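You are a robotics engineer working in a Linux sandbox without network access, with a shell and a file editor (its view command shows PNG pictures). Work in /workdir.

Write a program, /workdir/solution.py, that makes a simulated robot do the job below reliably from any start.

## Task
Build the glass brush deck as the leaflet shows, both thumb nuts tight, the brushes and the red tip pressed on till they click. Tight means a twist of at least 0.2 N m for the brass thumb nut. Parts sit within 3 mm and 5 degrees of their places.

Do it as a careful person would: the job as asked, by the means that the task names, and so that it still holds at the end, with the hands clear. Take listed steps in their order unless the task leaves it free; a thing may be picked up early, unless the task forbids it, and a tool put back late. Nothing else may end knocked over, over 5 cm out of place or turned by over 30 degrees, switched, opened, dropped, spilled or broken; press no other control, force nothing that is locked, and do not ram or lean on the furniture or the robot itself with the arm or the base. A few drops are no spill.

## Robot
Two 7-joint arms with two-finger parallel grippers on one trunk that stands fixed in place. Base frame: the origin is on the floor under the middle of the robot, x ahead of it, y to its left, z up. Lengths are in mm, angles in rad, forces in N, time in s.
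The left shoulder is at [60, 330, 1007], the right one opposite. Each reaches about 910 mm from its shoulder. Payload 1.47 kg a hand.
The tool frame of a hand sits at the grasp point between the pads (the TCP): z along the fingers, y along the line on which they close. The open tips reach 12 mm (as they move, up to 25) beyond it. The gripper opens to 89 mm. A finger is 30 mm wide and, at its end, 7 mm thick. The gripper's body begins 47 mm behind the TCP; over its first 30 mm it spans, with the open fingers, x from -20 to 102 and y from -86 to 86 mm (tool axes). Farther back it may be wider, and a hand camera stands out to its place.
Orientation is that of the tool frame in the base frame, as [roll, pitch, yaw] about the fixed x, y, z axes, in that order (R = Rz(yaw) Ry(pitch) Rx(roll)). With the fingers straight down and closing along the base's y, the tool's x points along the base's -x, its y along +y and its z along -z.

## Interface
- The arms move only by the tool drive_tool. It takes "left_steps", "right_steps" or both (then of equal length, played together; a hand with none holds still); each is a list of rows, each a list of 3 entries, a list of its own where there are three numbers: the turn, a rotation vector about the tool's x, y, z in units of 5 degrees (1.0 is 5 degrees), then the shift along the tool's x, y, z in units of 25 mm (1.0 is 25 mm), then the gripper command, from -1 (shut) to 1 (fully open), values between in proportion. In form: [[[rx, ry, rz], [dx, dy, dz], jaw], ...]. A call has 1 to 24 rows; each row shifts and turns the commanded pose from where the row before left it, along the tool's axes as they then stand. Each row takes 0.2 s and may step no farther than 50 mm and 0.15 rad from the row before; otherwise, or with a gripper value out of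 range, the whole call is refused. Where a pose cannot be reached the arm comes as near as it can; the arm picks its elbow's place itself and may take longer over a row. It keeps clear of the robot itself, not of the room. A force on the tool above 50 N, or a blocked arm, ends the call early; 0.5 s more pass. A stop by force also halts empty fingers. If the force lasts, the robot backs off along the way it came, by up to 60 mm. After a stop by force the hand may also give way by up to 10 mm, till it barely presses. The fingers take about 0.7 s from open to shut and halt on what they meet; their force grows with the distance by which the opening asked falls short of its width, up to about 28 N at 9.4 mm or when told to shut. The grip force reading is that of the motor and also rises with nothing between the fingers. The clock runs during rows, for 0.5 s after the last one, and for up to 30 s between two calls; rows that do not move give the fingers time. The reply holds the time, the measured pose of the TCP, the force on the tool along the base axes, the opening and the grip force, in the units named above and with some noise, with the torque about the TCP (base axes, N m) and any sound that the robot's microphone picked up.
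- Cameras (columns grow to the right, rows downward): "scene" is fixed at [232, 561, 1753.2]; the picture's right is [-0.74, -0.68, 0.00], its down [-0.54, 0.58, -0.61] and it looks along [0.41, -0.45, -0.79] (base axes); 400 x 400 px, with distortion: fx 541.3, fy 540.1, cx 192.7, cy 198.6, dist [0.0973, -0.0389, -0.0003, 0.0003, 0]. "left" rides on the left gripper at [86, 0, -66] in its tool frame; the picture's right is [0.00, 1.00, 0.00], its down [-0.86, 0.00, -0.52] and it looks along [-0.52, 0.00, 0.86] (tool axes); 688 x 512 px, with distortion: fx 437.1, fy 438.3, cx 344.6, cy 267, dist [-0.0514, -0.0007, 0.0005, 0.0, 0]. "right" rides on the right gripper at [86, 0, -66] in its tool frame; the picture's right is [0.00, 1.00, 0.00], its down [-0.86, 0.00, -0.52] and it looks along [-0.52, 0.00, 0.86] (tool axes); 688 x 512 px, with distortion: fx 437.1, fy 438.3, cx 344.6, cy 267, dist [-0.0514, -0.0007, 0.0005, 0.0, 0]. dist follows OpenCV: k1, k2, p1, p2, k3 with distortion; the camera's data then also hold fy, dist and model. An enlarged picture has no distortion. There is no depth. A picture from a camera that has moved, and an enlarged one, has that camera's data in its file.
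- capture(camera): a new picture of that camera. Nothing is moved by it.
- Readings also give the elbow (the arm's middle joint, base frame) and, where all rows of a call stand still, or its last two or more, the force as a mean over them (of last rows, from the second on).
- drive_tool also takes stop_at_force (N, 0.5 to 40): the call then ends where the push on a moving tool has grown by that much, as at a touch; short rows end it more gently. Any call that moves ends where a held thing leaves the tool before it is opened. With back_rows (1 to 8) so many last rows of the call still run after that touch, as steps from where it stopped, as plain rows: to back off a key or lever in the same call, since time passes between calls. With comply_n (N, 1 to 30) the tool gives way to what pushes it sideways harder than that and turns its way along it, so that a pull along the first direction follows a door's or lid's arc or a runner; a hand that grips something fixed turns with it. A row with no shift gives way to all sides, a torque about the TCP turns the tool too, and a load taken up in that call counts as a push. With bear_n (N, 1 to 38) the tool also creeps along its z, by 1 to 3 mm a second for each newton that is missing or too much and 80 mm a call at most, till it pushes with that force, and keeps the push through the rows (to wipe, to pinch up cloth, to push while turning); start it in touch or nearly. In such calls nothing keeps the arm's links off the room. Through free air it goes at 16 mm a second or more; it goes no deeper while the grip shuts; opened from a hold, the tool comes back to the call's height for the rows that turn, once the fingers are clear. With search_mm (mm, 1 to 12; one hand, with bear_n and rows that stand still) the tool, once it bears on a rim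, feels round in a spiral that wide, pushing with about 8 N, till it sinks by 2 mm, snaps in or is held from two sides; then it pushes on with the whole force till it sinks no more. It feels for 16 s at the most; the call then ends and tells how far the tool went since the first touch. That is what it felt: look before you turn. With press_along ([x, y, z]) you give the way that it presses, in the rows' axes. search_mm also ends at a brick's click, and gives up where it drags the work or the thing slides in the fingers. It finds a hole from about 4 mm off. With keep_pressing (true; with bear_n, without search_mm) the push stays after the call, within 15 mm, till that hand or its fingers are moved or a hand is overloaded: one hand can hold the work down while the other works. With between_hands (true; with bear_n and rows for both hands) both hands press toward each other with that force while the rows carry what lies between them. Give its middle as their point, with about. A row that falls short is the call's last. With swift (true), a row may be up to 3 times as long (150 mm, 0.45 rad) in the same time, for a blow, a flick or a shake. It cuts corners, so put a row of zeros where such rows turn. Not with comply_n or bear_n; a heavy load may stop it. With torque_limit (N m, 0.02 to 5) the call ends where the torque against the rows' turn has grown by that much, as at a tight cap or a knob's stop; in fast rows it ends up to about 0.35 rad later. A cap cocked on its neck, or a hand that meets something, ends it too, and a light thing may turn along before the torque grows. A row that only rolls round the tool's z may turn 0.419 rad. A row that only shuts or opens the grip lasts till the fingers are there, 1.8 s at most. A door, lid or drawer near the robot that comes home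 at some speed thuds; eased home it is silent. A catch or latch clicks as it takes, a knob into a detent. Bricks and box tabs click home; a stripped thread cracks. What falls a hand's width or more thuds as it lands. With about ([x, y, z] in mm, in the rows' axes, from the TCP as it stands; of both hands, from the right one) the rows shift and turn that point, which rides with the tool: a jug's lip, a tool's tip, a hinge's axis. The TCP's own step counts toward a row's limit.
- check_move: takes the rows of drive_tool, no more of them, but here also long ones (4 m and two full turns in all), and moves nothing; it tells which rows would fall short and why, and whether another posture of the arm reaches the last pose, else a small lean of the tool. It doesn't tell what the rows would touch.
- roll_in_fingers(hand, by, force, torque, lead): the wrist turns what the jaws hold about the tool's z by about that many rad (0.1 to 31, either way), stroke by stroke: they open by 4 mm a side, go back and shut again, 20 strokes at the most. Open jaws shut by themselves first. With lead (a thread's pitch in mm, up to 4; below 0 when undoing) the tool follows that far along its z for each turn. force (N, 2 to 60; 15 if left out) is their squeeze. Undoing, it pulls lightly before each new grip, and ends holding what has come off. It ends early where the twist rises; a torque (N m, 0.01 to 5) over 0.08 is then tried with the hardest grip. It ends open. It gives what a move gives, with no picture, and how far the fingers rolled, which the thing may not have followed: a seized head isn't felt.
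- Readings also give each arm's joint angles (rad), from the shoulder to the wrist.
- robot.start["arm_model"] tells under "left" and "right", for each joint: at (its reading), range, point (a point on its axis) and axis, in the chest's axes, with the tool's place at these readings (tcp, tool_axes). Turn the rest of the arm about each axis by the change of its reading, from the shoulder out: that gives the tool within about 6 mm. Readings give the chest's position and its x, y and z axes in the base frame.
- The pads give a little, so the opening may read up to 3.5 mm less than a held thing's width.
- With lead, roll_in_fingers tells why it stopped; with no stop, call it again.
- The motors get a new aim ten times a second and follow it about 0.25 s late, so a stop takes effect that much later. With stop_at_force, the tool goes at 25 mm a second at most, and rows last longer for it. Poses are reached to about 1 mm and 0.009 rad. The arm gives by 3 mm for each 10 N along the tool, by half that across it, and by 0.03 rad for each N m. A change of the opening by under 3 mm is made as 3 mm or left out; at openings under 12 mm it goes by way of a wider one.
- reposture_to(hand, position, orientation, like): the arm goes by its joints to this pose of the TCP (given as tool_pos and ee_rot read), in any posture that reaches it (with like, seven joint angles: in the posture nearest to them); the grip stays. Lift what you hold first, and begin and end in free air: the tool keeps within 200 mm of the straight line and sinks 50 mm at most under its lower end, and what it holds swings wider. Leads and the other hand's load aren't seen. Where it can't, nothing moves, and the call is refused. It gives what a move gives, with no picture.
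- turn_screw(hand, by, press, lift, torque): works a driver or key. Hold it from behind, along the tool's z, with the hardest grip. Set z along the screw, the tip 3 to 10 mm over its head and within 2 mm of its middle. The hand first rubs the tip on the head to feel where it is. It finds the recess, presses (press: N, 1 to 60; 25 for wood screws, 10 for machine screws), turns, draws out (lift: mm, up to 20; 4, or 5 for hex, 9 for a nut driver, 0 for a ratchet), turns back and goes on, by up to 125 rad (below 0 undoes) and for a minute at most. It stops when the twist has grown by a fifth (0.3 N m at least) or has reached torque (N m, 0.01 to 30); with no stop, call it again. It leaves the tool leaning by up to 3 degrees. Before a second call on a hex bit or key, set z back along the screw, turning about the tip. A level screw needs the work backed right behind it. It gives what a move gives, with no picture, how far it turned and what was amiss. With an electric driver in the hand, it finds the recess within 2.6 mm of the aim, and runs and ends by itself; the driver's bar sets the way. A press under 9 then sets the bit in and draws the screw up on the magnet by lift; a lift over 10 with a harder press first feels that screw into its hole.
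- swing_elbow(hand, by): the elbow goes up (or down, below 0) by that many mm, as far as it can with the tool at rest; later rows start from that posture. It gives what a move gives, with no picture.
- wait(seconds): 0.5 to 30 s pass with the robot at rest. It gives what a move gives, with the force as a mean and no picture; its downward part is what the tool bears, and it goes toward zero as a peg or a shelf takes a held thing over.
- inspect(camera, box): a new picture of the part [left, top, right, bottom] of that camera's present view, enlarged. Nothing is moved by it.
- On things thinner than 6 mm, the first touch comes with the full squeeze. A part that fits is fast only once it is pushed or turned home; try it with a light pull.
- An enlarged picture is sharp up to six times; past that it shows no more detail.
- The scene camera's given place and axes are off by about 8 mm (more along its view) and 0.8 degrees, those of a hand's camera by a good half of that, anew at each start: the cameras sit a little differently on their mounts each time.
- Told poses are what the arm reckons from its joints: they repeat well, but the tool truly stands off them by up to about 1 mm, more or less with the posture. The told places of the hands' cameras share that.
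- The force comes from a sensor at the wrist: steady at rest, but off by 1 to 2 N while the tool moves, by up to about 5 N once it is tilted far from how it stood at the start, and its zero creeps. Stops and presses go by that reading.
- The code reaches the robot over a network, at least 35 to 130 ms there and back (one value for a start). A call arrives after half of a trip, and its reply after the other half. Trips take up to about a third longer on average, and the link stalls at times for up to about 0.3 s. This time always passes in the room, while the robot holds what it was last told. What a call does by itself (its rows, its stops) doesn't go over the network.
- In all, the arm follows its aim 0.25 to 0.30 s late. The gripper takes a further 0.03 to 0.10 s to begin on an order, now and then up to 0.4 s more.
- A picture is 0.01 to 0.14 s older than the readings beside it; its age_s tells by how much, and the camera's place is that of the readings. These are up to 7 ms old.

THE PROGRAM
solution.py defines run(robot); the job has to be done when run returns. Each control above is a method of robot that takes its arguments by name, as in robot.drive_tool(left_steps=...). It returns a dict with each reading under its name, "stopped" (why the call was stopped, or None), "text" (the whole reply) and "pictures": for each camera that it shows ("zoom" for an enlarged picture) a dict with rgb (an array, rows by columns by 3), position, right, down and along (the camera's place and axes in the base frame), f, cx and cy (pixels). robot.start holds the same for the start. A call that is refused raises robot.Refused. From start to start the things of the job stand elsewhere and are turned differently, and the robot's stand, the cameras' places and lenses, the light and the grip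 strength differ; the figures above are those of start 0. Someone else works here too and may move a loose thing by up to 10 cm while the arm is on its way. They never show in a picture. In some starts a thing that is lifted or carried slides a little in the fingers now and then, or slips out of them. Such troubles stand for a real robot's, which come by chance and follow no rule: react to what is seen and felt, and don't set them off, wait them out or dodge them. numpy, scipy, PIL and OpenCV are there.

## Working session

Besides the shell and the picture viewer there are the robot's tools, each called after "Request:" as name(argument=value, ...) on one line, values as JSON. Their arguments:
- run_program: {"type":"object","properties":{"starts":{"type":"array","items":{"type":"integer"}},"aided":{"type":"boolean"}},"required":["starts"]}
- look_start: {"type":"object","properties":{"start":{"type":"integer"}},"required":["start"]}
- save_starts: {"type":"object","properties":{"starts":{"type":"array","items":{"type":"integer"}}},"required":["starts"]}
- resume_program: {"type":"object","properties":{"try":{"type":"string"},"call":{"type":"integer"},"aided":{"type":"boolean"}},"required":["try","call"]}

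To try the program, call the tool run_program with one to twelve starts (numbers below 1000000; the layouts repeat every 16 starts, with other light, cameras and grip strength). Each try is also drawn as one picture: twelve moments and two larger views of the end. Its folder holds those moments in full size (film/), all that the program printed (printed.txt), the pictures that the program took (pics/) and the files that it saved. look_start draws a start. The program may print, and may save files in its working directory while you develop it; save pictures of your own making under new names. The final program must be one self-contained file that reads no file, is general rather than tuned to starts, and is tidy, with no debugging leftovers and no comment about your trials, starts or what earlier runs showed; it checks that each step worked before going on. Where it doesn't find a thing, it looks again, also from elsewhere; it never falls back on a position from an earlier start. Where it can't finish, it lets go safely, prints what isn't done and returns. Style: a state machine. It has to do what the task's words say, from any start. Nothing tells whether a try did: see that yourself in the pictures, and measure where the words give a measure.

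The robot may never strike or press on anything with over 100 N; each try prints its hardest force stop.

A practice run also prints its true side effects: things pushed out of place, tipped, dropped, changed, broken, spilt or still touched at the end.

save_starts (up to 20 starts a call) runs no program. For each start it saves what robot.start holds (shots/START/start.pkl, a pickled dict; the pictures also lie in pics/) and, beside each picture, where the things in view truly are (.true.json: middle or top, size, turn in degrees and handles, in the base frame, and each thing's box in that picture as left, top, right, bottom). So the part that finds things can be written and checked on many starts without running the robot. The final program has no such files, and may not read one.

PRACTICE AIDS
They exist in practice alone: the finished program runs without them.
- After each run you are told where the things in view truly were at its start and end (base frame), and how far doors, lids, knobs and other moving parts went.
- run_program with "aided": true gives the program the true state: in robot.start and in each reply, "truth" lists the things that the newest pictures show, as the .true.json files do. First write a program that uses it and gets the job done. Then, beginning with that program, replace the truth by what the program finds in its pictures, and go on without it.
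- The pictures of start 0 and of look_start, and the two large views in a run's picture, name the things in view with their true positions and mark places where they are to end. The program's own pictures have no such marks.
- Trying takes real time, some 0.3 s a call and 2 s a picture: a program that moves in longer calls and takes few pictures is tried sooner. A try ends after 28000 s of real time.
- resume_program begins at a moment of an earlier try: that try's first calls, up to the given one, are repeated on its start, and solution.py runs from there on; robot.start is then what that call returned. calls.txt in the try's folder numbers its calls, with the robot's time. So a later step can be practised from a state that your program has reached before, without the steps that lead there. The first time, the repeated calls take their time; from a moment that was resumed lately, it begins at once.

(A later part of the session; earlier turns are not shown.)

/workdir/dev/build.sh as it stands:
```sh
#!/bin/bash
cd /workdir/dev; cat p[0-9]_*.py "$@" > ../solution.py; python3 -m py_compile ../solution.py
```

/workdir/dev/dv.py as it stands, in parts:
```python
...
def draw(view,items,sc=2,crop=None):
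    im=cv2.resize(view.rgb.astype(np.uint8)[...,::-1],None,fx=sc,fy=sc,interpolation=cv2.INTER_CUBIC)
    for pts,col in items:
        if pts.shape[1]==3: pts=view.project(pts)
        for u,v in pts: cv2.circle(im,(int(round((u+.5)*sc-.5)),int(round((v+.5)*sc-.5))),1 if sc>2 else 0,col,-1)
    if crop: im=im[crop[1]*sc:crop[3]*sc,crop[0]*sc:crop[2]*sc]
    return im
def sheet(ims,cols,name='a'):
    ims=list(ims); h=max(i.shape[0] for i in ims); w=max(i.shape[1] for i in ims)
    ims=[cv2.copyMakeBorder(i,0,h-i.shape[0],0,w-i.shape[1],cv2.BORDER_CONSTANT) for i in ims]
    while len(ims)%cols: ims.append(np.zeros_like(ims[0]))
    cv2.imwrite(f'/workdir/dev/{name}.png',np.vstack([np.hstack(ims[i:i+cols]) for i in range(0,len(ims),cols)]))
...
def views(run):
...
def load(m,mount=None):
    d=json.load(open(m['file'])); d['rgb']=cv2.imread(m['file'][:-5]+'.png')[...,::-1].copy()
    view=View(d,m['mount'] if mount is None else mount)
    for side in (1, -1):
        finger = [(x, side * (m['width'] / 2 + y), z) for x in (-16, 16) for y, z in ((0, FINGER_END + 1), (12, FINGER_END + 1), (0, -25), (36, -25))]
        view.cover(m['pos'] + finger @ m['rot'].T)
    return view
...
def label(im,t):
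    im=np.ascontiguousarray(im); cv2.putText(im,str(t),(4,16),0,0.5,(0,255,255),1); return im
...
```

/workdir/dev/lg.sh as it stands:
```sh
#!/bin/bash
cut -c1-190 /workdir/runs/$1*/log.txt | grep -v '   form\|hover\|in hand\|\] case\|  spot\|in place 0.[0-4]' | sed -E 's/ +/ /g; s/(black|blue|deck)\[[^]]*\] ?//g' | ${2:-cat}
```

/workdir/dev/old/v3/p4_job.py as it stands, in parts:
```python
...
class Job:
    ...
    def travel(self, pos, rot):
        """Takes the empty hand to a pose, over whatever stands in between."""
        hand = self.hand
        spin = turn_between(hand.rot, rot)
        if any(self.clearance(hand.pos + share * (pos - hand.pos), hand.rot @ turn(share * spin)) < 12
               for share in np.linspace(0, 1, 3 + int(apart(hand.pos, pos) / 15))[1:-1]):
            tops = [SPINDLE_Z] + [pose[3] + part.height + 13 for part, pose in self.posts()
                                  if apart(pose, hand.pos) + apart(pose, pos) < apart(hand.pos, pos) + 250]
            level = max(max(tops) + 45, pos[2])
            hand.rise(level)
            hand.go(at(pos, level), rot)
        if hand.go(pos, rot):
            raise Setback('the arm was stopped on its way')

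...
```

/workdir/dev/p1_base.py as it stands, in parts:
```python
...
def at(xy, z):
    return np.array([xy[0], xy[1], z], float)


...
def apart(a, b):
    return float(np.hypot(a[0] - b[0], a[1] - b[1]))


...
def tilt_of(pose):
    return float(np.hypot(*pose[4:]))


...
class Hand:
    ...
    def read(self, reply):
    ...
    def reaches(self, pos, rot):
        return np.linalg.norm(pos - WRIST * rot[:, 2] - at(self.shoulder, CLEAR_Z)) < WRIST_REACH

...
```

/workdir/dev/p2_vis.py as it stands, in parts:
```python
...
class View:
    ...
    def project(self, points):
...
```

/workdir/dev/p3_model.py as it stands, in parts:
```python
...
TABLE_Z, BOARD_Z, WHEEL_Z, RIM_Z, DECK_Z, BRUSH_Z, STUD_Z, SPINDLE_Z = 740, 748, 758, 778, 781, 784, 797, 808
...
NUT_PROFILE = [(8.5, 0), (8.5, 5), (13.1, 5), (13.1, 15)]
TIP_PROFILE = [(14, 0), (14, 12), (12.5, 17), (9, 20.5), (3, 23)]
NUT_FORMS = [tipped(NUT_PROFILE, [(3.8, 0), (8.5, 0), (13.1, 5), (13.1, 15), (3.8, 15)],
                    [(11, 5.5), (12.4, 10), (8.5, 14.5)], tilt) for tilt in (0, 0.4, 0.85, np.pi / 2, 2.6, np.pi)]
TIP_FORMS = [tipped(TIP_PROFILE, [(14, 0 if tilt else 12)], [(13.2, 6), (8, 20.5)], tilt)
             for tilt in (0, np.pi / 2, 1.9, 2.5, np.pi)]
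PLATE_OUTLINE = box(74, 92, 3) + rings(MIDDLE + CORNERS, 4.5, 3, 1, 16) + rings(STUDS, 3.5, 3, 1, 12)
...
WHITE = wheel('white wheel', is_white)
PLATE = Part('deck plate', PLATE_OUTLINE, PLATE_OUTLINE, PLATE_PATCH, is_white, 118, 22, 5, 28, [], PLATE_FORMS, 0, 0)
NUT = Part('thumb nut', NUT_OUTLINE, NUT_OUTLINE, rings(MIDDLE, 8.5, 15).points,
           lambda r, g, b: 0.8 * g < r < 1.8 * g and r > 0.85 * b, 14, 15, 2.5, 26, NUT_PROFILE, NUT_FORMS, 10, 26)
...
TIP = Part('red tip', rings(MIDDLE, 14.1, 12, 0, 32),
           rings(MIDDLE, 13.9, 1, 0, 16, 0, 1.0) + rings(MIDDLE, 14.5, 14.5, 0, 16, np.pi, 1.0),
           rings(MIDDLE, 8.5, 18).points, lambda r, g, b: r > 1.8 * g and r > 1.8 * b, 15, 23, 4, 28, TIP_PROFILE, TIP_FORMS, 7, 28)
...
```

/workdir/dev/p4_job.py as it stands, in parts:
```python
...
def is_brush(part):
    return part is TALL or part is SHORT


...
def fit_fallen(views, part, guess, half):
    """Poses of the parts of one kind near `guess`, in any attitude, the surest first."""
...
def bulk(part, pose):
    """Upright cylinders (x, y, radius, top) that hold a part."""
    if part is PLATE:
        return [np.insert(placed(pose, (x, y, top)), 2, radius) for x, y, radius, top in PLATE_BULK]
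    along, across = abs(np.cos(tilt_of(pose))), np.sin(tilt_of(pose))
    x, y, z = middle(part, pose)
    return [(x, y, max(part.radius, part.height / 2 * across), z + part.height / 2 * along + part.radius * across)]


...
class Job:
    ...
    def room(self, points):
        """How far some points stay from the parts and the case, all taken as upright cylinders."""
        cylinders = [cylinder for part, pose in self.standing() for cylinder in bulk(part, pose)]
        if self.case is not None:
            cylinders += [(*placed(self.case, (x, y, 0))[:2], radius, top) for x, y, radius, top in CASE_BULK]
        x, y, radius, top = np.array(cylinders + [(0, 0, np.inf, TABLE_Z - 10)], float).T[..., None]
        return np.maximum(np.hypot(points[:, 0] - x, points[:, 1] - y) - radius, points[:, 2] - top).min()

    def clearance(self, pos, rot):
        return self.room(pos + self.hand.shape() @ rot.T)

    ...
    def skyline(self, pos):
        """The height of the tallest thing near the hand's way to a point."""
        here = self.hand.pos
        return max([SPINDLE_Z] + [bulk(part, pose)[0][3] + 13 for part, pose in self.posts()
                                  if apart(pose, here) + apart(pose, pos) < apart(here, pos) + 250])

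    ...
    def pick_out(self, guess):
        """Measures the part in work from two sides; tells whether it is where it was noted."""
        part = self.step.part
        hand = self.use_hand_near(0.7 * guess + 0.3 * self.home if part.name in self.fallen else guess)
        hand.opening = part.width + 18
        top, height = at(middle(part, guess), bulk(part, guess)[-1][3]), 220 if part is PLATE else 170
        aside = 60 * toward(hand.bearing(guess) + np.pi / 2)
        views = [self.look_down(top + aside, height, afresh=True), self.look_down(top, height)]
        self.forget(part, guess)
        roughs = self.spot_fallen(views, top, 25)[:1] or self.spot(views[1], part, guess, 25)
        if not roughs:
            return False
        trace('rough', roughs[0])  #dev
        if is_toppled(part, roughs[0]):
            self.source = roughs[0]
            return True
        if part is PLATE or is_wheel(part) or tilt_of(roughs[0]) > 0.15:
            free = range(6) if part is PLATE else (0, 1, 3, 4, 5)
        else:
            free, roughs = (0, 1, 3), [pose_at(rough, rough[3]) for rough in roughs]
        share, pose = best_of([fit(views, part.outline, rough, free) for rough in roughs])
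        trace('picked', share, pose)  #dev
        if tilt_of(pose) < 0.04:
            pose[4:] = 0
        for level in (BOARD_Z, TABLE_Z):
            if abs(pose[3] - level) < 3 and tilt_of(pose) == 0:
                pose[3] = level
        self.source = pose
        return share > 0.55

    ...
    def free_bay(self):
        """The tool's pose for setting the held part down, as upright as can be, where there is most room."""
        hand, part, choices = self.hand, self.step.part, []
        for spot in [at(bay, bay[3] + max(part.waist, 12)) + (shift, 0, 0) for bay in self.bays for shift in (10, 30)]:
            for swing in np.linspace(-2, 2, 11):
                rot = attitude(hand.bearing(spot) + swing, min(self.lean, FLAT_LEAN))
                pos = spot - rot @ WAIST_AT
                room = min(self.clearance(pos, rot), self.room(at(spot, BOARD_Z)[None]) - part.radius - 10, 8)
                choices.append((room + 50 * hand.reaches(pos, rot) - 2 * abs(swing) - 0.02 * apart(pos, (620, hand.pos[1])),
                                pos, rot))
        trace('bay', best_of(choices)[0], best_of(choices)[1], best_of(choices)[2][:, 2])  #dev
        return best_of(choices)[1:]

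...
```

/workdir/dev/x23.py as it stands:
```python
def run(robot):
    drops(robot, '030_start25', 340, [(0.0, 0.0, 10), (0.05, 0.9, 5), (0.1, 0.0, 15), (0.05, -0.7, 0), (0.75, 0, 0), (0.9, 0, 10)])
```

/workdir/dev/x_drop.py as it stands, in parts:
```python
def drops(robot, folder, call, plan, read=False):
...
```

Request:
resume_program(try="030_start25", call=340)

```text
start 25: the program crashed; ended at 825 s after 27 calls; force stops 0; side effects: none; picture: runs/055_start25/film.png
truly, at the start (base frame, mm): brush deck case middle [712.0, -47.0, 774.0], turned -96.0 degrees; orange drive wheel middle [663.0, 293.0, 758.0], turned -92.0 degrees; white drive wheel middle [666.0, 382.0, 758.0], turned -92.0 degrees; white drive wheel middle [661.0, 204.0, 758.0], turned -92.0 degrees; white drive wheel middle [588.0, 340.0, 758.0], turned -92.0 degrees; white drive wheel middle [585.0, 251.0, 758.0], turned -92.0 degrees; deck plate middle [783.0, 289.0, 767.0], turned -92.0 degrees; tall black glass brush middle [729.0, -264.0, 814.0], turned -87.0 degrees; short blue glass brush middle [647.0, -225.0, 799.0], turned -87.0 degrees; short blue glass brush middle [651.0, -313.0, 799.0], turned -87.0 degrees; short blue glass brush middle [655.0, -401.0, 799.0], turned -87.0 degrees; short blue glass brush middle [733.0, -354.0, 799.0], turned -87.0 degrees; red brush tip middle [571.0, -317.0, 760.0], turned -87.0 degrees; brass thumb nut middle [568.0, -247.0, 756.0], turned -87.0 degrees; brass thumb nut middle [574.0, -386.0, 756.0], turned -87.0 degrees; brush board middle [706.0, -310.0, 753.0], turned -87.0 degrees
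truly, at the end (base frame, mm): brush deck case middle [711.0, -46.0, 774.0], turned -96.0 degrees; orange drive wheel middle [711.0, -47.0, 768.0], turned -118.0 degrees; white drive wheel middle [758.0, -9.0, 768.0], turned -100.0 degrees; white drive wheel middle [749.0, -93.0, 768.0], turned -124.0 degrees; white drive wheel middle [674.0, 0.0, 768.0], turned -111.0 degrees; deck plate middle [711.0, -47.0, 789.0], turned -96.0 degrees; tall black glass brush middle [711.0, -46.0, 849.0], turned -70.0 degrees; short blue glass brush middle [647.0, -225.0, 799.0], turned -87.0 degrees; short blue glass brush middle [651.0, -313.0, 799.0], turned -87.0 degrees; short blue glass brush middle [655.0, -401.0, 799.0], turned -87.0 degrees; short blue glass brush middle [733.0, -354.0, 799.0], turned -87.0 degrees; red brush tip middle [584.0, -337.0, 760.0], turned -83.0 degrees; brass thumb nut middle [704.0, -124.0, 789.0], turned -113.0 degrees; brass thumb nut middle [719.0, 31.0, 789.0], turned -96.0 degrees; brush board middle [706.0, -310.0, 753.0], turned -87.0 degrees; drive wheel board middle [713.0, 291.0, 748.0], turned -92.0 degrees
red tip, carry: dropped
Traceback (most recent call last):
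  File "solution.py", line 1329, in run
    drops(robot, '030_start25', 340, [(0.0, 0.0, 10), (0.05, 0.9, 5), (0.1, 0.0, 15), (0.05, -0.7, 0), (0.75, 0, 0), (0.9, 0, 10)])
    ~~~~~^^^^^^^^^^^^^^^^^^^^^^^^^^^^^^^^^^^^^^^^^^^^^^^^^^^^^^^^^^^^^^^^^^^^^^^^^^^^^^^^^^^^^^^^^^^^^^^^^^^^^^^^^^^^^^^^^^^^^^^^^^
  File "solution.py", line 1327, in drops
    job.run()
    ~~~~~~~^^
  File "solution.py", line 690, in run
    self.state = getattr(self, self.state)()
                 ~~~~~~~~~~~~~~~~~~~~~~~~~^^
  File "solution.py", line 1233, in recover
    self.survey(lost_at)
    ~~~~~~~~~~~^^^^^^^^^
  File "solution.py", line 894, in survey
    + [(self.step.part, pose) for pose in self.spot_fallen([view], place, 60 + self.step.part.radius / 2)]):
                                          ~~~~~~~~~~~~~~~~^^^^^^^^^^^^^^^^^^^^^^^^^^^^^^^^^^^^^^^^^^^^^^^
  File "solution.py", line 885, in spot_fallen
    return [pose for pose in (fit_fallen(views, part, guess, half) if part.name in self.fallen else [])
                              ~~~~~~~~~~^^^^^^^^^^^^^^^^^^^^^^^^^^
  File "solution.py", line 635, in fit_fallen
    and part.colour(*view.colour(placed(pose, form.patch)))):
                     ~~~~~~~~~~~^^^^^^^^^^^^^^^^^^^^^^^^^^
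  File "solution.py", line 306, in colour
    return np.median(self.sample(pixels[None])[0, shown if shown.any() else ~shown], 0) + 1.0
                     ~~~~~~~~~~~^^^^^^^^^^^^^^
  File "solution.py", line 301, in sample
    return cv2.remap(self.rgb, grid[..., 0], grid[..., 1], cv2.INTER_LINEAR, borderMode=cv2.BORDER_REPLICATE)
           ~~~~~~~~~^^^^^^^^^^^^^^^^^^^^^^^^^^^^^^^^^^^^^^^^^^^^^^^^^^^^^^^^^^^^^^^^^^^^^^^^^^^^^^^^^^^^^^^^^
cv2.error: OpenCV(4.12.0) /io/opencv/modules/imgproc/src/imgwarp.cpp:1703: error: (-215:Assertion failed) !_map1.empty() in function 'remap'
```

```bash
cd /workdir/dev; ./lg.sh 055 "head -70" | grep -v "picked\|SETBACK dropped\| bay " | cut -c1-130
```

```text
800 #346 [9find] rough [ 569.54 -315.78 0. 747.71 0. 0. ]
812 #355 [9carry] DROP 0.00 0.00 [ 579.36 -316.04 0.03 929. 0. 0. ]
813 #356 [9carry] !! right [ 572.7 -317.4 961.7] 48.10 {'heard': 'thud'}
```

```bash
cd /workdir/dev; sed -i 's/\[(13.2, 6), (8, 20.5)\], tilt)/[(11.5, 0.5), (13.2, 6), (8, 20.5)], tilt)/' p3_model.py; python3 - <<'E'
from dv import *
for p in (WHITE,NUT,TIP,PLATE): print(p.name,[(len(f.outline.points),len(f.patch)) for f in p.forms])
E
./build.sh x_dev.py x_drop.py x23.py
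```

```text
white wheel [(213, 82), (231, 68), (247, 60), (210, 58), (76, 20), (192, 48), (207, 48), (179, 48)]
thumb nut [(86, 29), (102, 45), (110, 57), (52, 30), (133, 50), (115, 34)]
red tip [(50, 28), (40, 44), (44, 65), (46, 53), (40, 35)]
deck plate [(312, 24), (312, 24), (312, 24)]
```

Request:
resume_program(try="030_start25", call=340)

```text
start 25: the program ran to its end; ended at 1337 s after 291 calls; force stops 0; side effects: none; picture: runs/056_start25/film.png
truly, at the start (base frame, mm): brush deck case middle [712.0, -47.0, 774.0], turned -96.0 degrees; orange drive wheel middle [663.0, 293.0, 758.0], turned -92.0 degrees; white drive wheel middle [666.0, 382.0, 758.0], turned -92.0 degrees; white drive wheel middle [661.0, 204.0, 758.0], turned -92.0 degrees; white drive wheel middle [588.0, 340.0, 758.0], turned -92.0 degrees; white drive wheel middle [585.0, 251.0, 758.0], turned -92.0 degrees; deck plate middle [783.0, 289.0, 767.0], turned -92.0 degrees; tall black glass brush middle [729.0, -264.0, 814.0], turned -87.0 degrees; short blue glass brush middle [647.0, -225.0, 799.0], turned -87.0 degrees; short blue glass brush middle [651.0, -313.0, 799.0], turned -87.0 degrees; short blue glass brush middle [655.0, -401.0, 799.0], turned -87.0 degrees; short blue glass brush middle [733.0, -354.0, 799.0], turned -87.0 degrees; red brush tip middle [571.0, -317.0, 760.0], turned -87.0 degrees; brass thumb nut middle [568.0, -247.0, 756.0], turned -87.0 degrees; brass thumb nut middle [574.0, -386.0, 756.0], turned -87.0 degrees; brush board middle [706.0, -310.0, 753.0], turned -87.0 degrees
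truly, at the end (base frame, mm): brush deck case middle [711.0, -46.0, 774.0], turned -96.0 degrees; deck plate middle [711.0, -47.0, 789.0], turned -96.0 degrees; tall black glass brush middle [711.0, -46.0, 849.0], turned -70.0 degrees; short blue glass brush middle [649.0, -224.0, 799.0], turned -87.0 degrees; short blue glass brush middle [653.0, -312.0, 799.0], turned -82.0 degrees; short blue glass brush middle [658.0, -400.0, 799.0], turned -87.0 degrees; short blue glass brush middle [736.0, -353.0, 799.0], turned -87.0 degrees; red brush tip middle [610.0, -315.0, 762.0], turned 83.0 degrees; brass thumb nut middle [704.0, -124.0, 789.0], turned -113.0 degrees; brass thumb nut middle [719.0, 31.0, 789.0], turned -96.0 degrees; brush board middle [708.0, -309.0, 754.0], turned -87.0 degrees; drive wheel board middle [713.0, 291.0, 748.0], turned -92.0 degrees
red tip, carry: dropped
red tip, upend: it lies where it cannot be taken
red tip, upend: it lies where it cannot be taken
red tip, upend: it lies where it cannot be taken
not done: red tip
not done: short blue brush
not done: short blue brush
not done: short blue brush
not done: short blue brush
```

```bash
cd /workdir/dev; ./lg.sh 056 "head -70" | grep -v "picked\|SETBACK dropped\| bay " | cut -c1-130
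```

```text
799 #346 [9find] rough [ 569.5 -315.82 0. 747.63 0. 0. ]
814 #359 [9carry] DROP 0.00 0.00 [ 580.39 -316.2 0.03 928.81 0. -0. ]
816 #360 [9carry] !! right [ 572.2 -317.5 962.9] 47.60 {'heard': 'thud'}
828 #371 [9recover] survey [ 572.4 -317.3] red[ 581. -318. 749.]T0.2
836 #377 [9find] rough [ 579.48 -318.59 -1.68 762.37 2.43 1.96]
836 #377 [9upend] side grasp 22.95 [ 572.56 -310.11 769.9 ] [ 0.36 -0.45 -0.82] 2.55 336
854 #386 [9upend] upend [-2.86 4.01 7.4 ] 27.60
872 #391 [9set_down] set down [ 0.28 -0.09 7.43] 27.60 [-0.6 0.9 0.7]
876 #395 [9set_down] survey [ 587.32 -315.91] red[ 587. -315. 762.]T0.2
884 #401 [9find] rough [ 588.94 -316.11 -3.01 771.45 -3.06 -0.66]
884 #401 [9upend] side grasp 22.71 [ 579.4 -311.02 779.41] [ 0.49 -0.25 -0.84] 2.55 336
900 #407 [9upend] upend [-0.3 -0.58 -0.01] 27.30
918 #412 [9set_down] set down [-0.12 0.81 3.13] 27.30 [-0.6 1. -0.9]
923 #416 [9set_down] survey [ 587.32 -315.91] red[ 597. -313. 771.]T1.6
932 #422 [9find] rough [ 597.53 -312.41 -0.1 763.65 -0.07 1.53]
932 #422 [9upend] side grasp 27.18 [ 599.74 -313.05 781.78] [ 0.49 0.07 -0.87] 2.05 46
944 #427 [9upend] upend [ 0.16 -0.05 0.42] 27.30
958 #432 [9set_down] set down [ 0.08 -0.59 6.93] 27.30 [-1.1 1.1 1.4]
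963 #436 [9set_down] survey [ 587.32 -315.91] red[ 601. -315. 771.]T1.5
971 #442 [9find] rough [ 602.42 -314.92 -0.14 762.83 -0.04 1.52]
971 #442 [9upend] side grasp 25.69 [ 605.95 -315.3 780.22] [ 0.41 0.04 -0.91] 1.95 47
983 #447 [9upend] upend [-0.05 0.4 -0.62] 27.60
997 #452 [9set_down] set down [-0.02 -0.69 3.73] 27.60 [-0.5 0.8 0.2]
1002 #456 [9set_down] survey [ 587.32 -315.91] red[ 602. -313. 773.]T1.5
1011 #462 [9find] rough [ 602.78 -313.44 -0.11 762.1 -0.09 1.51]
1011 #462 [9upend] side grasp 24.91 [ 606.14 -313.62 779.37] [ 0.42 0.05 -0.91] 1.95 47
1022 #467 [9upend] upend [-0.54 0.42 -0.57] 27.60
1038 #472 [9set_down] set down [-0.12 0.31 3.03] 27.60 [-0.4 0.6 0.7]
1042 #476 [9set_down] survey [ 587.32 -315.91] red[ 602. -312. 764.]T1.4
1052 #482 [9find] rough [ 602.48 -311.7 -0.12 762.89 -0.05 1.52]
1052 #482 [9upend] side grasp 25.39 [ 605.95 -312.28 780.74] [ 0.42 0.06 -0.91] 1.95 47
1069 #491 [9upend] upend [-0.05 0.88 -0.54] 27.30
1083 #496 [9set_down] set down [-0.42 0.51 5.03] 27.30 [-1. 0.5 0.5]
1088 #500 [9set_down] survey [ 587.32 -315.91] red[ 602. -313. 776.]T1.6
1096 #506 [9find] rough [ 603.23 -313.31 -0.16 761.61 0.02 1.51]
1096 #506 [9upend] side grasp 25.10 [ 606.55 -314.12 779.6 ] [ 0.43 0.04 -0.9 ] 1.95 47
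1111 #514 [9upend] upend [-0.45 0.22 0.1 ] 27.60
1125 #519 [9set_down] set down [0.08 0.31 3.13] 27.30 [-0.6 0.7 0.2]
1130 #523 [9set_down] survey [ 587.32 -315.91] red[ 600. -313. 776.]T1.6
1140 #529 [9find] rough [ 601.53 -313.13 -0.18 764.11 0.05 1.53]
1140 #529 [9upend] side grasp 26.21 [ 605.17 -314.04 782.08] [ 0.41 0.03 -0.91] 1.95 46
1156 #538 [9upend] upend [0.63 0.24 0.62] 27.30
1171 #543 [9set_down] set down [-0.12 0.51 6.83] 27.30 [-0.9 0.5 0.2]
1175 #547 [9set_down] survey [ 587.32 -315.91] red[ 604. -314. 775.]T1.6
1185 #553 [9find] rough [ 605.26 -314.02 -0.22 763.47 0.1 1.52]
1185 #553 [9upend] side grasp 20.52 [ 608.73 -314.94 781.29] [ 0.42 0.01 -0.91] 1.95 48
1200 #560 [9upend] upend [-0.13 -0.06 -0.99] 27.60
1215 #565 [9set_down] set down [0.78 0.21 4.03] 27.60 [-0.6 0.6 0.1]
1220 #569 [9set_down] survey [ 587.32 -315.91] red[ 592. -316. 760.]T3.1
1229 #575 [9find] rough [ 592.53 -315.34 -1.58 764.27 2.63 1.68]
1229 #575 [9upend] side grasp 22.58 [ 582.59 -310.81 772.14] [ 0.52 -0.24 -0.82] 2.55 336
1244 #580 [9upend] upend [-1.09 1.71 5.26] 27.60
1263 #585 [9set_down] set down [1.28 0.01 4.33] 27.60 [-0.1 0.9 0.8]
1268 #589 [9set_down] survey [ 587.32 -315.91] red[ 618. -314. 779.]T1.7
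1278 #595 [9find] rough [ 619.03 -314.24 -3.01 764.23 -0.03 -1.55]
1278 #595 [9upend] SETBACK it lies where it cannot be taken
1293 #605 [9recover] survey [ 567.5 -315.2] red[ 618. -314. 771.]T1.7
1303 #611 [9find] rough [ 619.01 -314.07 -2.96 763.5 0.02 -1.6 ]
```

```bash
cd /workdir/dev; python3 - <<'E'
from dv import *
vs=[m for m in views('056_start25') if m['n'] in (346,377,401,422,442,575,595,462)]
ims=[]
for m in vs:
    v=load(m); c=v.project(np.array([[v.pos[0],v.pos[1],760]]))[0].astype(int)
    ims.append(label(draw(v,[],2,(c[0]-75,c[1]-75,c[0]+75,c[1]+75)),m['n']))
sheet(ims,4)
E
```

```text
(no output)
```

View /workdir/dev/a.png

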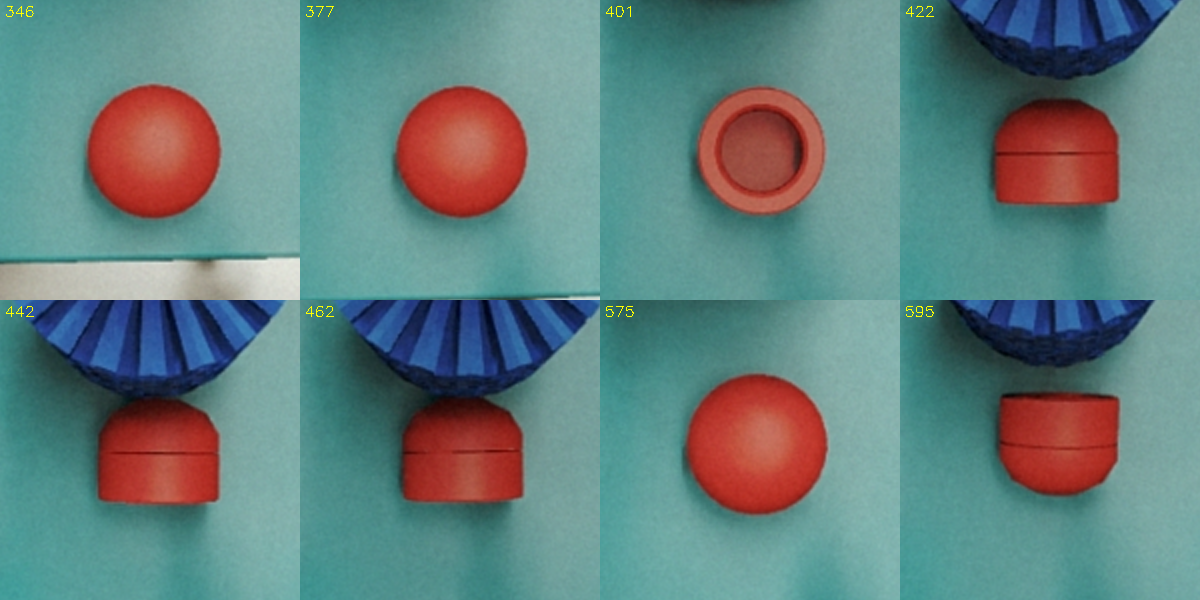

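```bash
cd /workdir/dev; python3 - <<'E'
s=open('p3_model.py').read()
def rep(a,b,n=1):
    global s
    assert s.count(a)>=1,a
    s=s.replace(a,b) if n==0 else s.replace(a,b,n)
rep("TIP_PROFILE = [(14, 0), (14, 12), (12.5, 17), (9, 20.5), (3, 23)]","TIP_PROFILE = [(14, 0), (14, 15), (12.5, 19), (9, 22), (3, 23.5)]")
rep("[(14, 0 if tilt else 12)]","[(9.8, 0), (14, 0), (14, 11)] if tilt else [(14.1, 12)]")
rep("(0, np.pi / 2, 1.9, 2.5, np.pi)","(0, np.pi / 2, 2.2, np.pi)")
open('p3_model.py','w').write(s)
s=open('p4_job.py').read()
rep("""    along, across = abs(np.cos(tilt_of(pose))), np.sin(tilt_of(pose))
""","""    if is_brush(part):
        return [(*pose[:2], part.radius, pose[3] + part.height - 16), (*pose[:2], 10, pose[3] + part.height)]
    along, across = abs(np.cos(tilt_of(pose))), np.sin(tilt_of(pose))
""")
rep("bulk(part, pose)[0][3] + 13","pose[3] + part.height + 13")
rep("for shift in (10, 30)]","for shift in (0, 25)]")
rep("np.linspace(-2, 2, 11):","np.linspace(-2.1, 2.1, 15):")
rep("""                choices.append((room + 50 * hand.reaches(pos, rot) - 2 * abs(swing) - 0.02 * apart(pos, (620, hand.pos[1])),
                                pos, rot))""","""                merit = room + 50 * hand.reaches(pos, rot) - 2 * abs(abs(swing) - 0.6) - 0.01 * apart(pos, hand.pos)
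                choices.append((merit, pos, rot))""")
rep("""                room = min(self.clearance(pos, rot), self.room(at(spot, BOARD_Z)[None]) - part.radius - 10, 8)
""","""                room = min(self.clearance(pos, rot), 8) + min(0.5 * self.room(at(spot, BOARD_Z)[None]) - part.radius, 12)
""")
open('p4_job.py','w').write(s)
E
cat > t25.py <<'E'
from dv import *
import dv
vs=views('056_start25')
for i,m in enumerate(vs):
    if m['n'] in (346,377,401,422,442,575,595,462):
        rows=[]; dv.trace=lambda *a: rows.append(a)
        v=[load(vs[i-1]),load(m)]
        r=fit_fallen(v,TIP,v[1].pos,25); ev={}
        for _,tilt,score,share,n,pose in rows:
            if tilt_of(pose)<0.35: k=float(round(tilt,1)); ev[k]=max(ev.get(k,(0,0)),(round(n/share*(share-0.4)),round(share,2)))
        print(m['n'],r,ev)
E
python3 t25.py
```

```text
346 [array([ 570.82, -316.88,   -0.24,  750.17,   -0.09,   -0.13])] {0.0: (17, 0.74), 3.1: (16, 0.63)}
377 [array([ 580.82, -319.19,   -0.13,  749.61,   -0.05,   -0.13])] {0.0: (17, 0.74), 3.1: (15, 0.61)}
401 [array([ 588.85, -316.08,    1.09,  770.92,   -1.71,    2.61])] {0.0: (21, 0.82), 3.1: (26, 0.76)}
422 [array([ 596.42, -312.49,   -0.11,  764.07,   -0.08,    1.62])] {0.0: (11, 0.63), 1.6: (26, 0.85)}
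442 [array([ 601.34, -314.85,   -0.17,  763.08,   -0.01,    1.61])] {0.0: (8, 0.57), 1.6: (27, 0.87)}
462 [array([ 601.57, -313.61,   -0.12,  762.28,   -0.1 ,    1.6 ])] {0.0: (13, 0.66), 1.6: (23, 0.8)}
575 [array([ 592.77, -315.51,    0.02,  752.29,   -0.02,   -0.02])] {0.0: (19, 0.78), 3.1: (14, 0.6)}
595 [array([ 620.1 , -314.09,   -2.98,  764.99,    0.01,   -1.66])] {0.0: (12, 0.63), 1.6: (27, 0.87)}
```

```bash
cd /workdir/dev; sed -i 's/or tilt_of(roughs\[0\]) > 0.15:/or tilt_of(roughs[0]) > 0.3:/' p4_job.py
cat > x23.py <<'E'
def run(robot):
    drops(robot, '030_start25', 340, [(0.05, 0.9, 5), (0.1, 0.0, 15), (0.05, -0.7, 0), (0.8, 0, 0), (0.0, 0.7, 10)])
E
./build.sh x_dev.py x_drop.py x23.py
```

```text
(no output)
```

Request:
resume_program(try="030_start25", call=340)

```text
start 25: the program ran to its end; ended at 1215 s after 185 calls; force stops 0; side effects: none; picture: runs/057_start25/film.png
truly, at the start (base frame, mm): brush deck case middle [712.0, -47.0, 774.0], turned -96.0 degrees; orange drive wheel middle [663.0, 293.0, 758.0], turned -92.0 degrees; white drive wheel middle [666.0, 382.0, 758.0], turned -92.0 degrees; white drive wheel middle [661.0, 204.0, 758.0], turned -92.0 degrees; white drive wheel middle [588.0, 340.0, 758.0], turned -92.0 degrees; white drive wheel middle [585.0, 251.0, 758.0], turned -92.0 degrees; deck plate middle [783.0, 289.0, 767.0], turned -92.0 degrees; tall black glass brush middle [729.0, -264.0, 814.0], turned -87.0 degrees; short blue glass brush middle [647.0, -225.0, 799.0], turned -87.0 degrees; short blue glass brush middle [651.0, -313.0, 799.0], turned -87.0 degrees; short blue glass brush middle [655.0, -401.0, 799.0], turned -87.0 degrees; short blue glass brush middle [733.0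, -354.0, 799.0], turned -87.0 degrees; red brush tip middle [571.0, -317.0, 760.0], turned -87.0 degrees; brass thumb nut middle [568.0, -247.0, 756.0], turned -87.0 degrees; brass thumb nut middle [574.0, -386.0, 756.0], turned -87.0 degrees; brush board middle [706.0, -310.0, 753.0], turned -87.0 degrees
truly, at the end (base frame, mm): brush deck case middle [711.0, -46.0, 774.0], turned -96.0 degrees; white drive wheel middle [674.0, 0.0, 768.0], turned -111.0 degrees; deck plate middle [711.0, -47.0, 789.0], turned -96.0 degrees; tall black glass brush middle [711.0, -46.0, 849.0], turned -70.0 degrees; short blue glass brush middle [647.0, -225.0, 799.0], turned -87.0 degrees; short blue glass brush middle [651.0, -313.0, 799.0], turned -87.0 degrees; short blue glass brush middle [655.0, -401.0, 799.0], turned -87.0 degrees; short blue glass brush middle [733.0, -354.0, 799.0], turned -87.0 degrees; red brush tip middle [538.0, -389.0, 753.0], turned -99.0 degrees; brass thumb nut middle [704.0, -124.0, 789.0], turned -113.0 degrees; brass thumb nut middle [719.0, 31.0, 789.0], turned -96.0 degrees; brush board middle [706.0, -310.0, 753.0], turned -87.0 degrees; drive wheel board middle [713.0, 291.0, 748.0], turned -92.0 degrees
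red tip, carry: dropped
red tip, find: none is to be seen
red tip, find: none is to be seen
not done: red tip
not done: short blue brush
not done: short blue brush
not done: short blue brush
not done: short blue brush
```

```bash
cd /workdir/dev; ./lg.sh 057 "head -70" | grep -v "picked\|SETBACK dropped\| bay " | cut -c1-130 | head -48
```

```text
799 #346 [9find] rough [ 569.54 -316.34 0. 748. 0. 0. ]
814 #357 [9carry] DROP 0.05 0.90 [ 552.16 -304.65 0.05 935.76 -0.04 0.9 ]
815 #358 [9carry] !! right [ 573.6 -304.4 962.6] 47.60 {'heard': 'thud'}
829 #369 [9recover] survey [ 573.7 -304.3]
834 #371 [9find] survey [ 600 -360] red[ 530. -392. 758.]T2.4
848 #379 [9find] survey [ 529.6 -391.9]
853 #381 [9find] survey [ 600 -240]
858 #383 [9find] survey [ 720 -360]
863 #385 [9find] survey [ 720 -240]
869 #387 [9find] survey [ 600 -480] red[ 538. -389. 745.]
876 #389 [9find] survey [ 600 -120] red[ 538. -389. 745.]
883 #391 [9find] survey [ 720 -480] red[ 537. -389. 742.]
890 #393 [9find] survey [ 720 -120] red[ 537. -389. 742.]
896 #395 [9find] survey [ 840 -360] red[ 537. -389. 742.]
902 #397 [9find] survey [ 840 -240] red[ 537. -389. 742.]
913 #401 [9find] survey [600 0] red[ 537. -389. 742.]
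924 #405 [9find] survey [ 840 -480] red[ 537. -389. 742.]
931 #407 [9find] survey [ 840 -120] red[ 537. -389. 742.]
941 #411 [9find] survey [720 0] red[ 537. -389. 742.]
946 #413 [9find] survey [840 0] red[ 537. -389. 742.]
951 #415 [9find] survey [600 120] red[ 537. -389. 742.]
957 #417 [9find] survey [720 120] red[ 537. -389. 742.]
962 #419 [9find] survey [840 120] red[ 537. -389. 742.]
967 #421 [9find] survey [600 240] red[ 537. -389. 742.]
972 #423 [9find] survey [720 240] red[ 537. -389. 742.]
976 #425 [9find] survey [840 240] red[ 537. -389. 742.]
983 #427 [9find] survey [600 360] red[ 537. -389. 742.]
988 #429 [9find] survey [720 360] red[ 537. -389. 742.]
994 #431 [9find] survey [840 360] red[ 537. -389. 742.]
999 #433 [9find] survey [600 480] red[ 537. -389. 742.]
1005 #435 [9find] survey [720 480] red[ 537. -389. 742.]
1010 #437 [9find] survey [840 480] red[ 537. -389. 742.]
1010 #437 [9find] SETBACK none is to be seen
1027 #447 [9recover] survey [801.3 473.3] red[ 537. -389. 742.]
1042 #456 [9find] survey [ 536.94 -389.34]
1051 #460 [9find] survey [840 480]
1056 #462 [9find] survey [720 480]
1062 #464 [9find] survey [840 360]
1067 #466 [9find] survey [720 360]
1073 #468 [9find] survey [600 480]
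1078 #470 [9find] survey [600 360]
1083 #472 [9find] survey [840 240]
1088 #474 [9find] survey [720 240]
1093 #476 [9find] survey [600 240]
1100 #478 [9find] survey [840 120]
1106 #480 [9find] survey [720 120]
1111 #482 [9find] survey [600 120]
1117 #484 [9find] survey [840 0]
```

```bash
cd /workdir/dev; grep "#37[5-9] \|#45[2-6] " ../runs/057_start25/log.txt | sed -E 's/ +/ /g' | cut -c1-120 | head -24; python3 - <<'E'
from dv import *
vs=[m for m in views('057_start25') if 371<=m['n']<=379 or m['n']==387]
ims=[]
for m in vs:
    v=load(m); c=v.project(np.array([[538,-389,752]]))[0].astype(int)
    ims.append(label(draw(v,[],2,(max(c[0]-60,0),max(c[1]-60,0),c[0]+60,c[1]+60)),m['n']))
sheet(ims,5)
E
```

```text
842 #377 [9find] form 0.00 0.62 0.59 29.47 [ 536.82 -391.77 0.03 749.74 -0.25 -0.09]
842 #377 [9find] form 0.00 0.55 0.55 27.32 [ 534.62 -387.22 0.19 751.14 0.19 0.11]
842 #377 [9find] form 2.20 0.71 0.63 61.02 [ 534.27 -387.07 0.24 739.04 0.12 0.25]
848 #379 [9find] form 0.00 0.60 0.74 37.00 [ 530.91 -385.36 0.19 789.63 0.39 0.27]
848 #379 [9find] form 0.00 0.57 0.74 37.00 [ 530.9 -385.27 0.19 788.58 0.39 0.28]
848 #379 [9find] form 0.00 0.56 0.74 37.00 [ 531. -385.15 0.2 789.11 0.4 0.27]
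848 #379 [9find] form 0.00 0.46 0.76 38.00 [ 530.96 -385.22 0.2 788.94 0.4 0.28]
848 #379 [9find] form 1.57 0.54 0.66 38.00 [ 533.23 -383.57 0.51 767.85 0.37 0.23]
848 #379 [9find] form 1.57 0.51 0.66 38.00 [ 538.03 -394.84 0.47 782. -0.48 -0.19]
848 #379 [9find] form 2.20 0.71 0.59 57.00 [ 544.05 -393.32 1.32 778.23 -0.54 -0.53]
848 #379 [9find] form 2.20 0.68 0.60 58.00 [ 544.13 -392.96 1.37 778.58 -0.53 -0.57]
848 #379 [9find] form 2.20 0.63 0.59 57.00 [ 543.9 -392.45 1.37 780.36 -0.51 -0.56]
848 #379 [9find] form 2.20 0.54 0.56 54.00 [ 543.43 -392.35 1.34 783.15 -0.5 -0.52]
848 #379 [9find] form 3.14 0.70 0.65 46.00 [ 538.54 -398.45 0. 779.38 -0.4 -0.21]
848 #379 [9find] form 3.14 0.70 0.69 49.00 [ 529.64 -380.32 0.01 779.97 0.42 0.19]
848 #379 [9find] form 3.14 0.70 0.69 49.00 [ 529.63 -380.3 0.02 780.02 0.42 0.19]
848 #379 [9find] form 3.14 0.69 0.66 47.00 [ 538.63 -398.44 -0. 779.32 -0.4 -0.21]
848 #379 [9find] survey [ 529.6 -391.9]
1037 #454 [9find] form 0.00 0.62 0.51 25.26 [ 535.32 -392.1 0.19 750.39 -0.3 0.04]
1037 #454 [9find] form 2.20 0.70 0.63 61.35 [ 534.25 -386.95 0.28 739.76 0.1 0.25]
1042 #456 [9find] form 0.00 0.61 0.80 40.00 [ 532.22 -384.79 0.18 786. 0.4 0.23]
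1042 #456 [9find] form 0.00 0.59 0.80 40.00 [ 532.26 -384.76 0.15 786.16 0.4 0.23]
1042 #456 [9find] form 0.00 0.55 0.82 41.00 [ 532.38 -384.72 0.18 785.97 0.41 0.21]
1042 #456 [9find] form 0.00 0.46 0.80 40.00 [ 532.2 -384.8 0.17 786.03 0.4 0.23]
```

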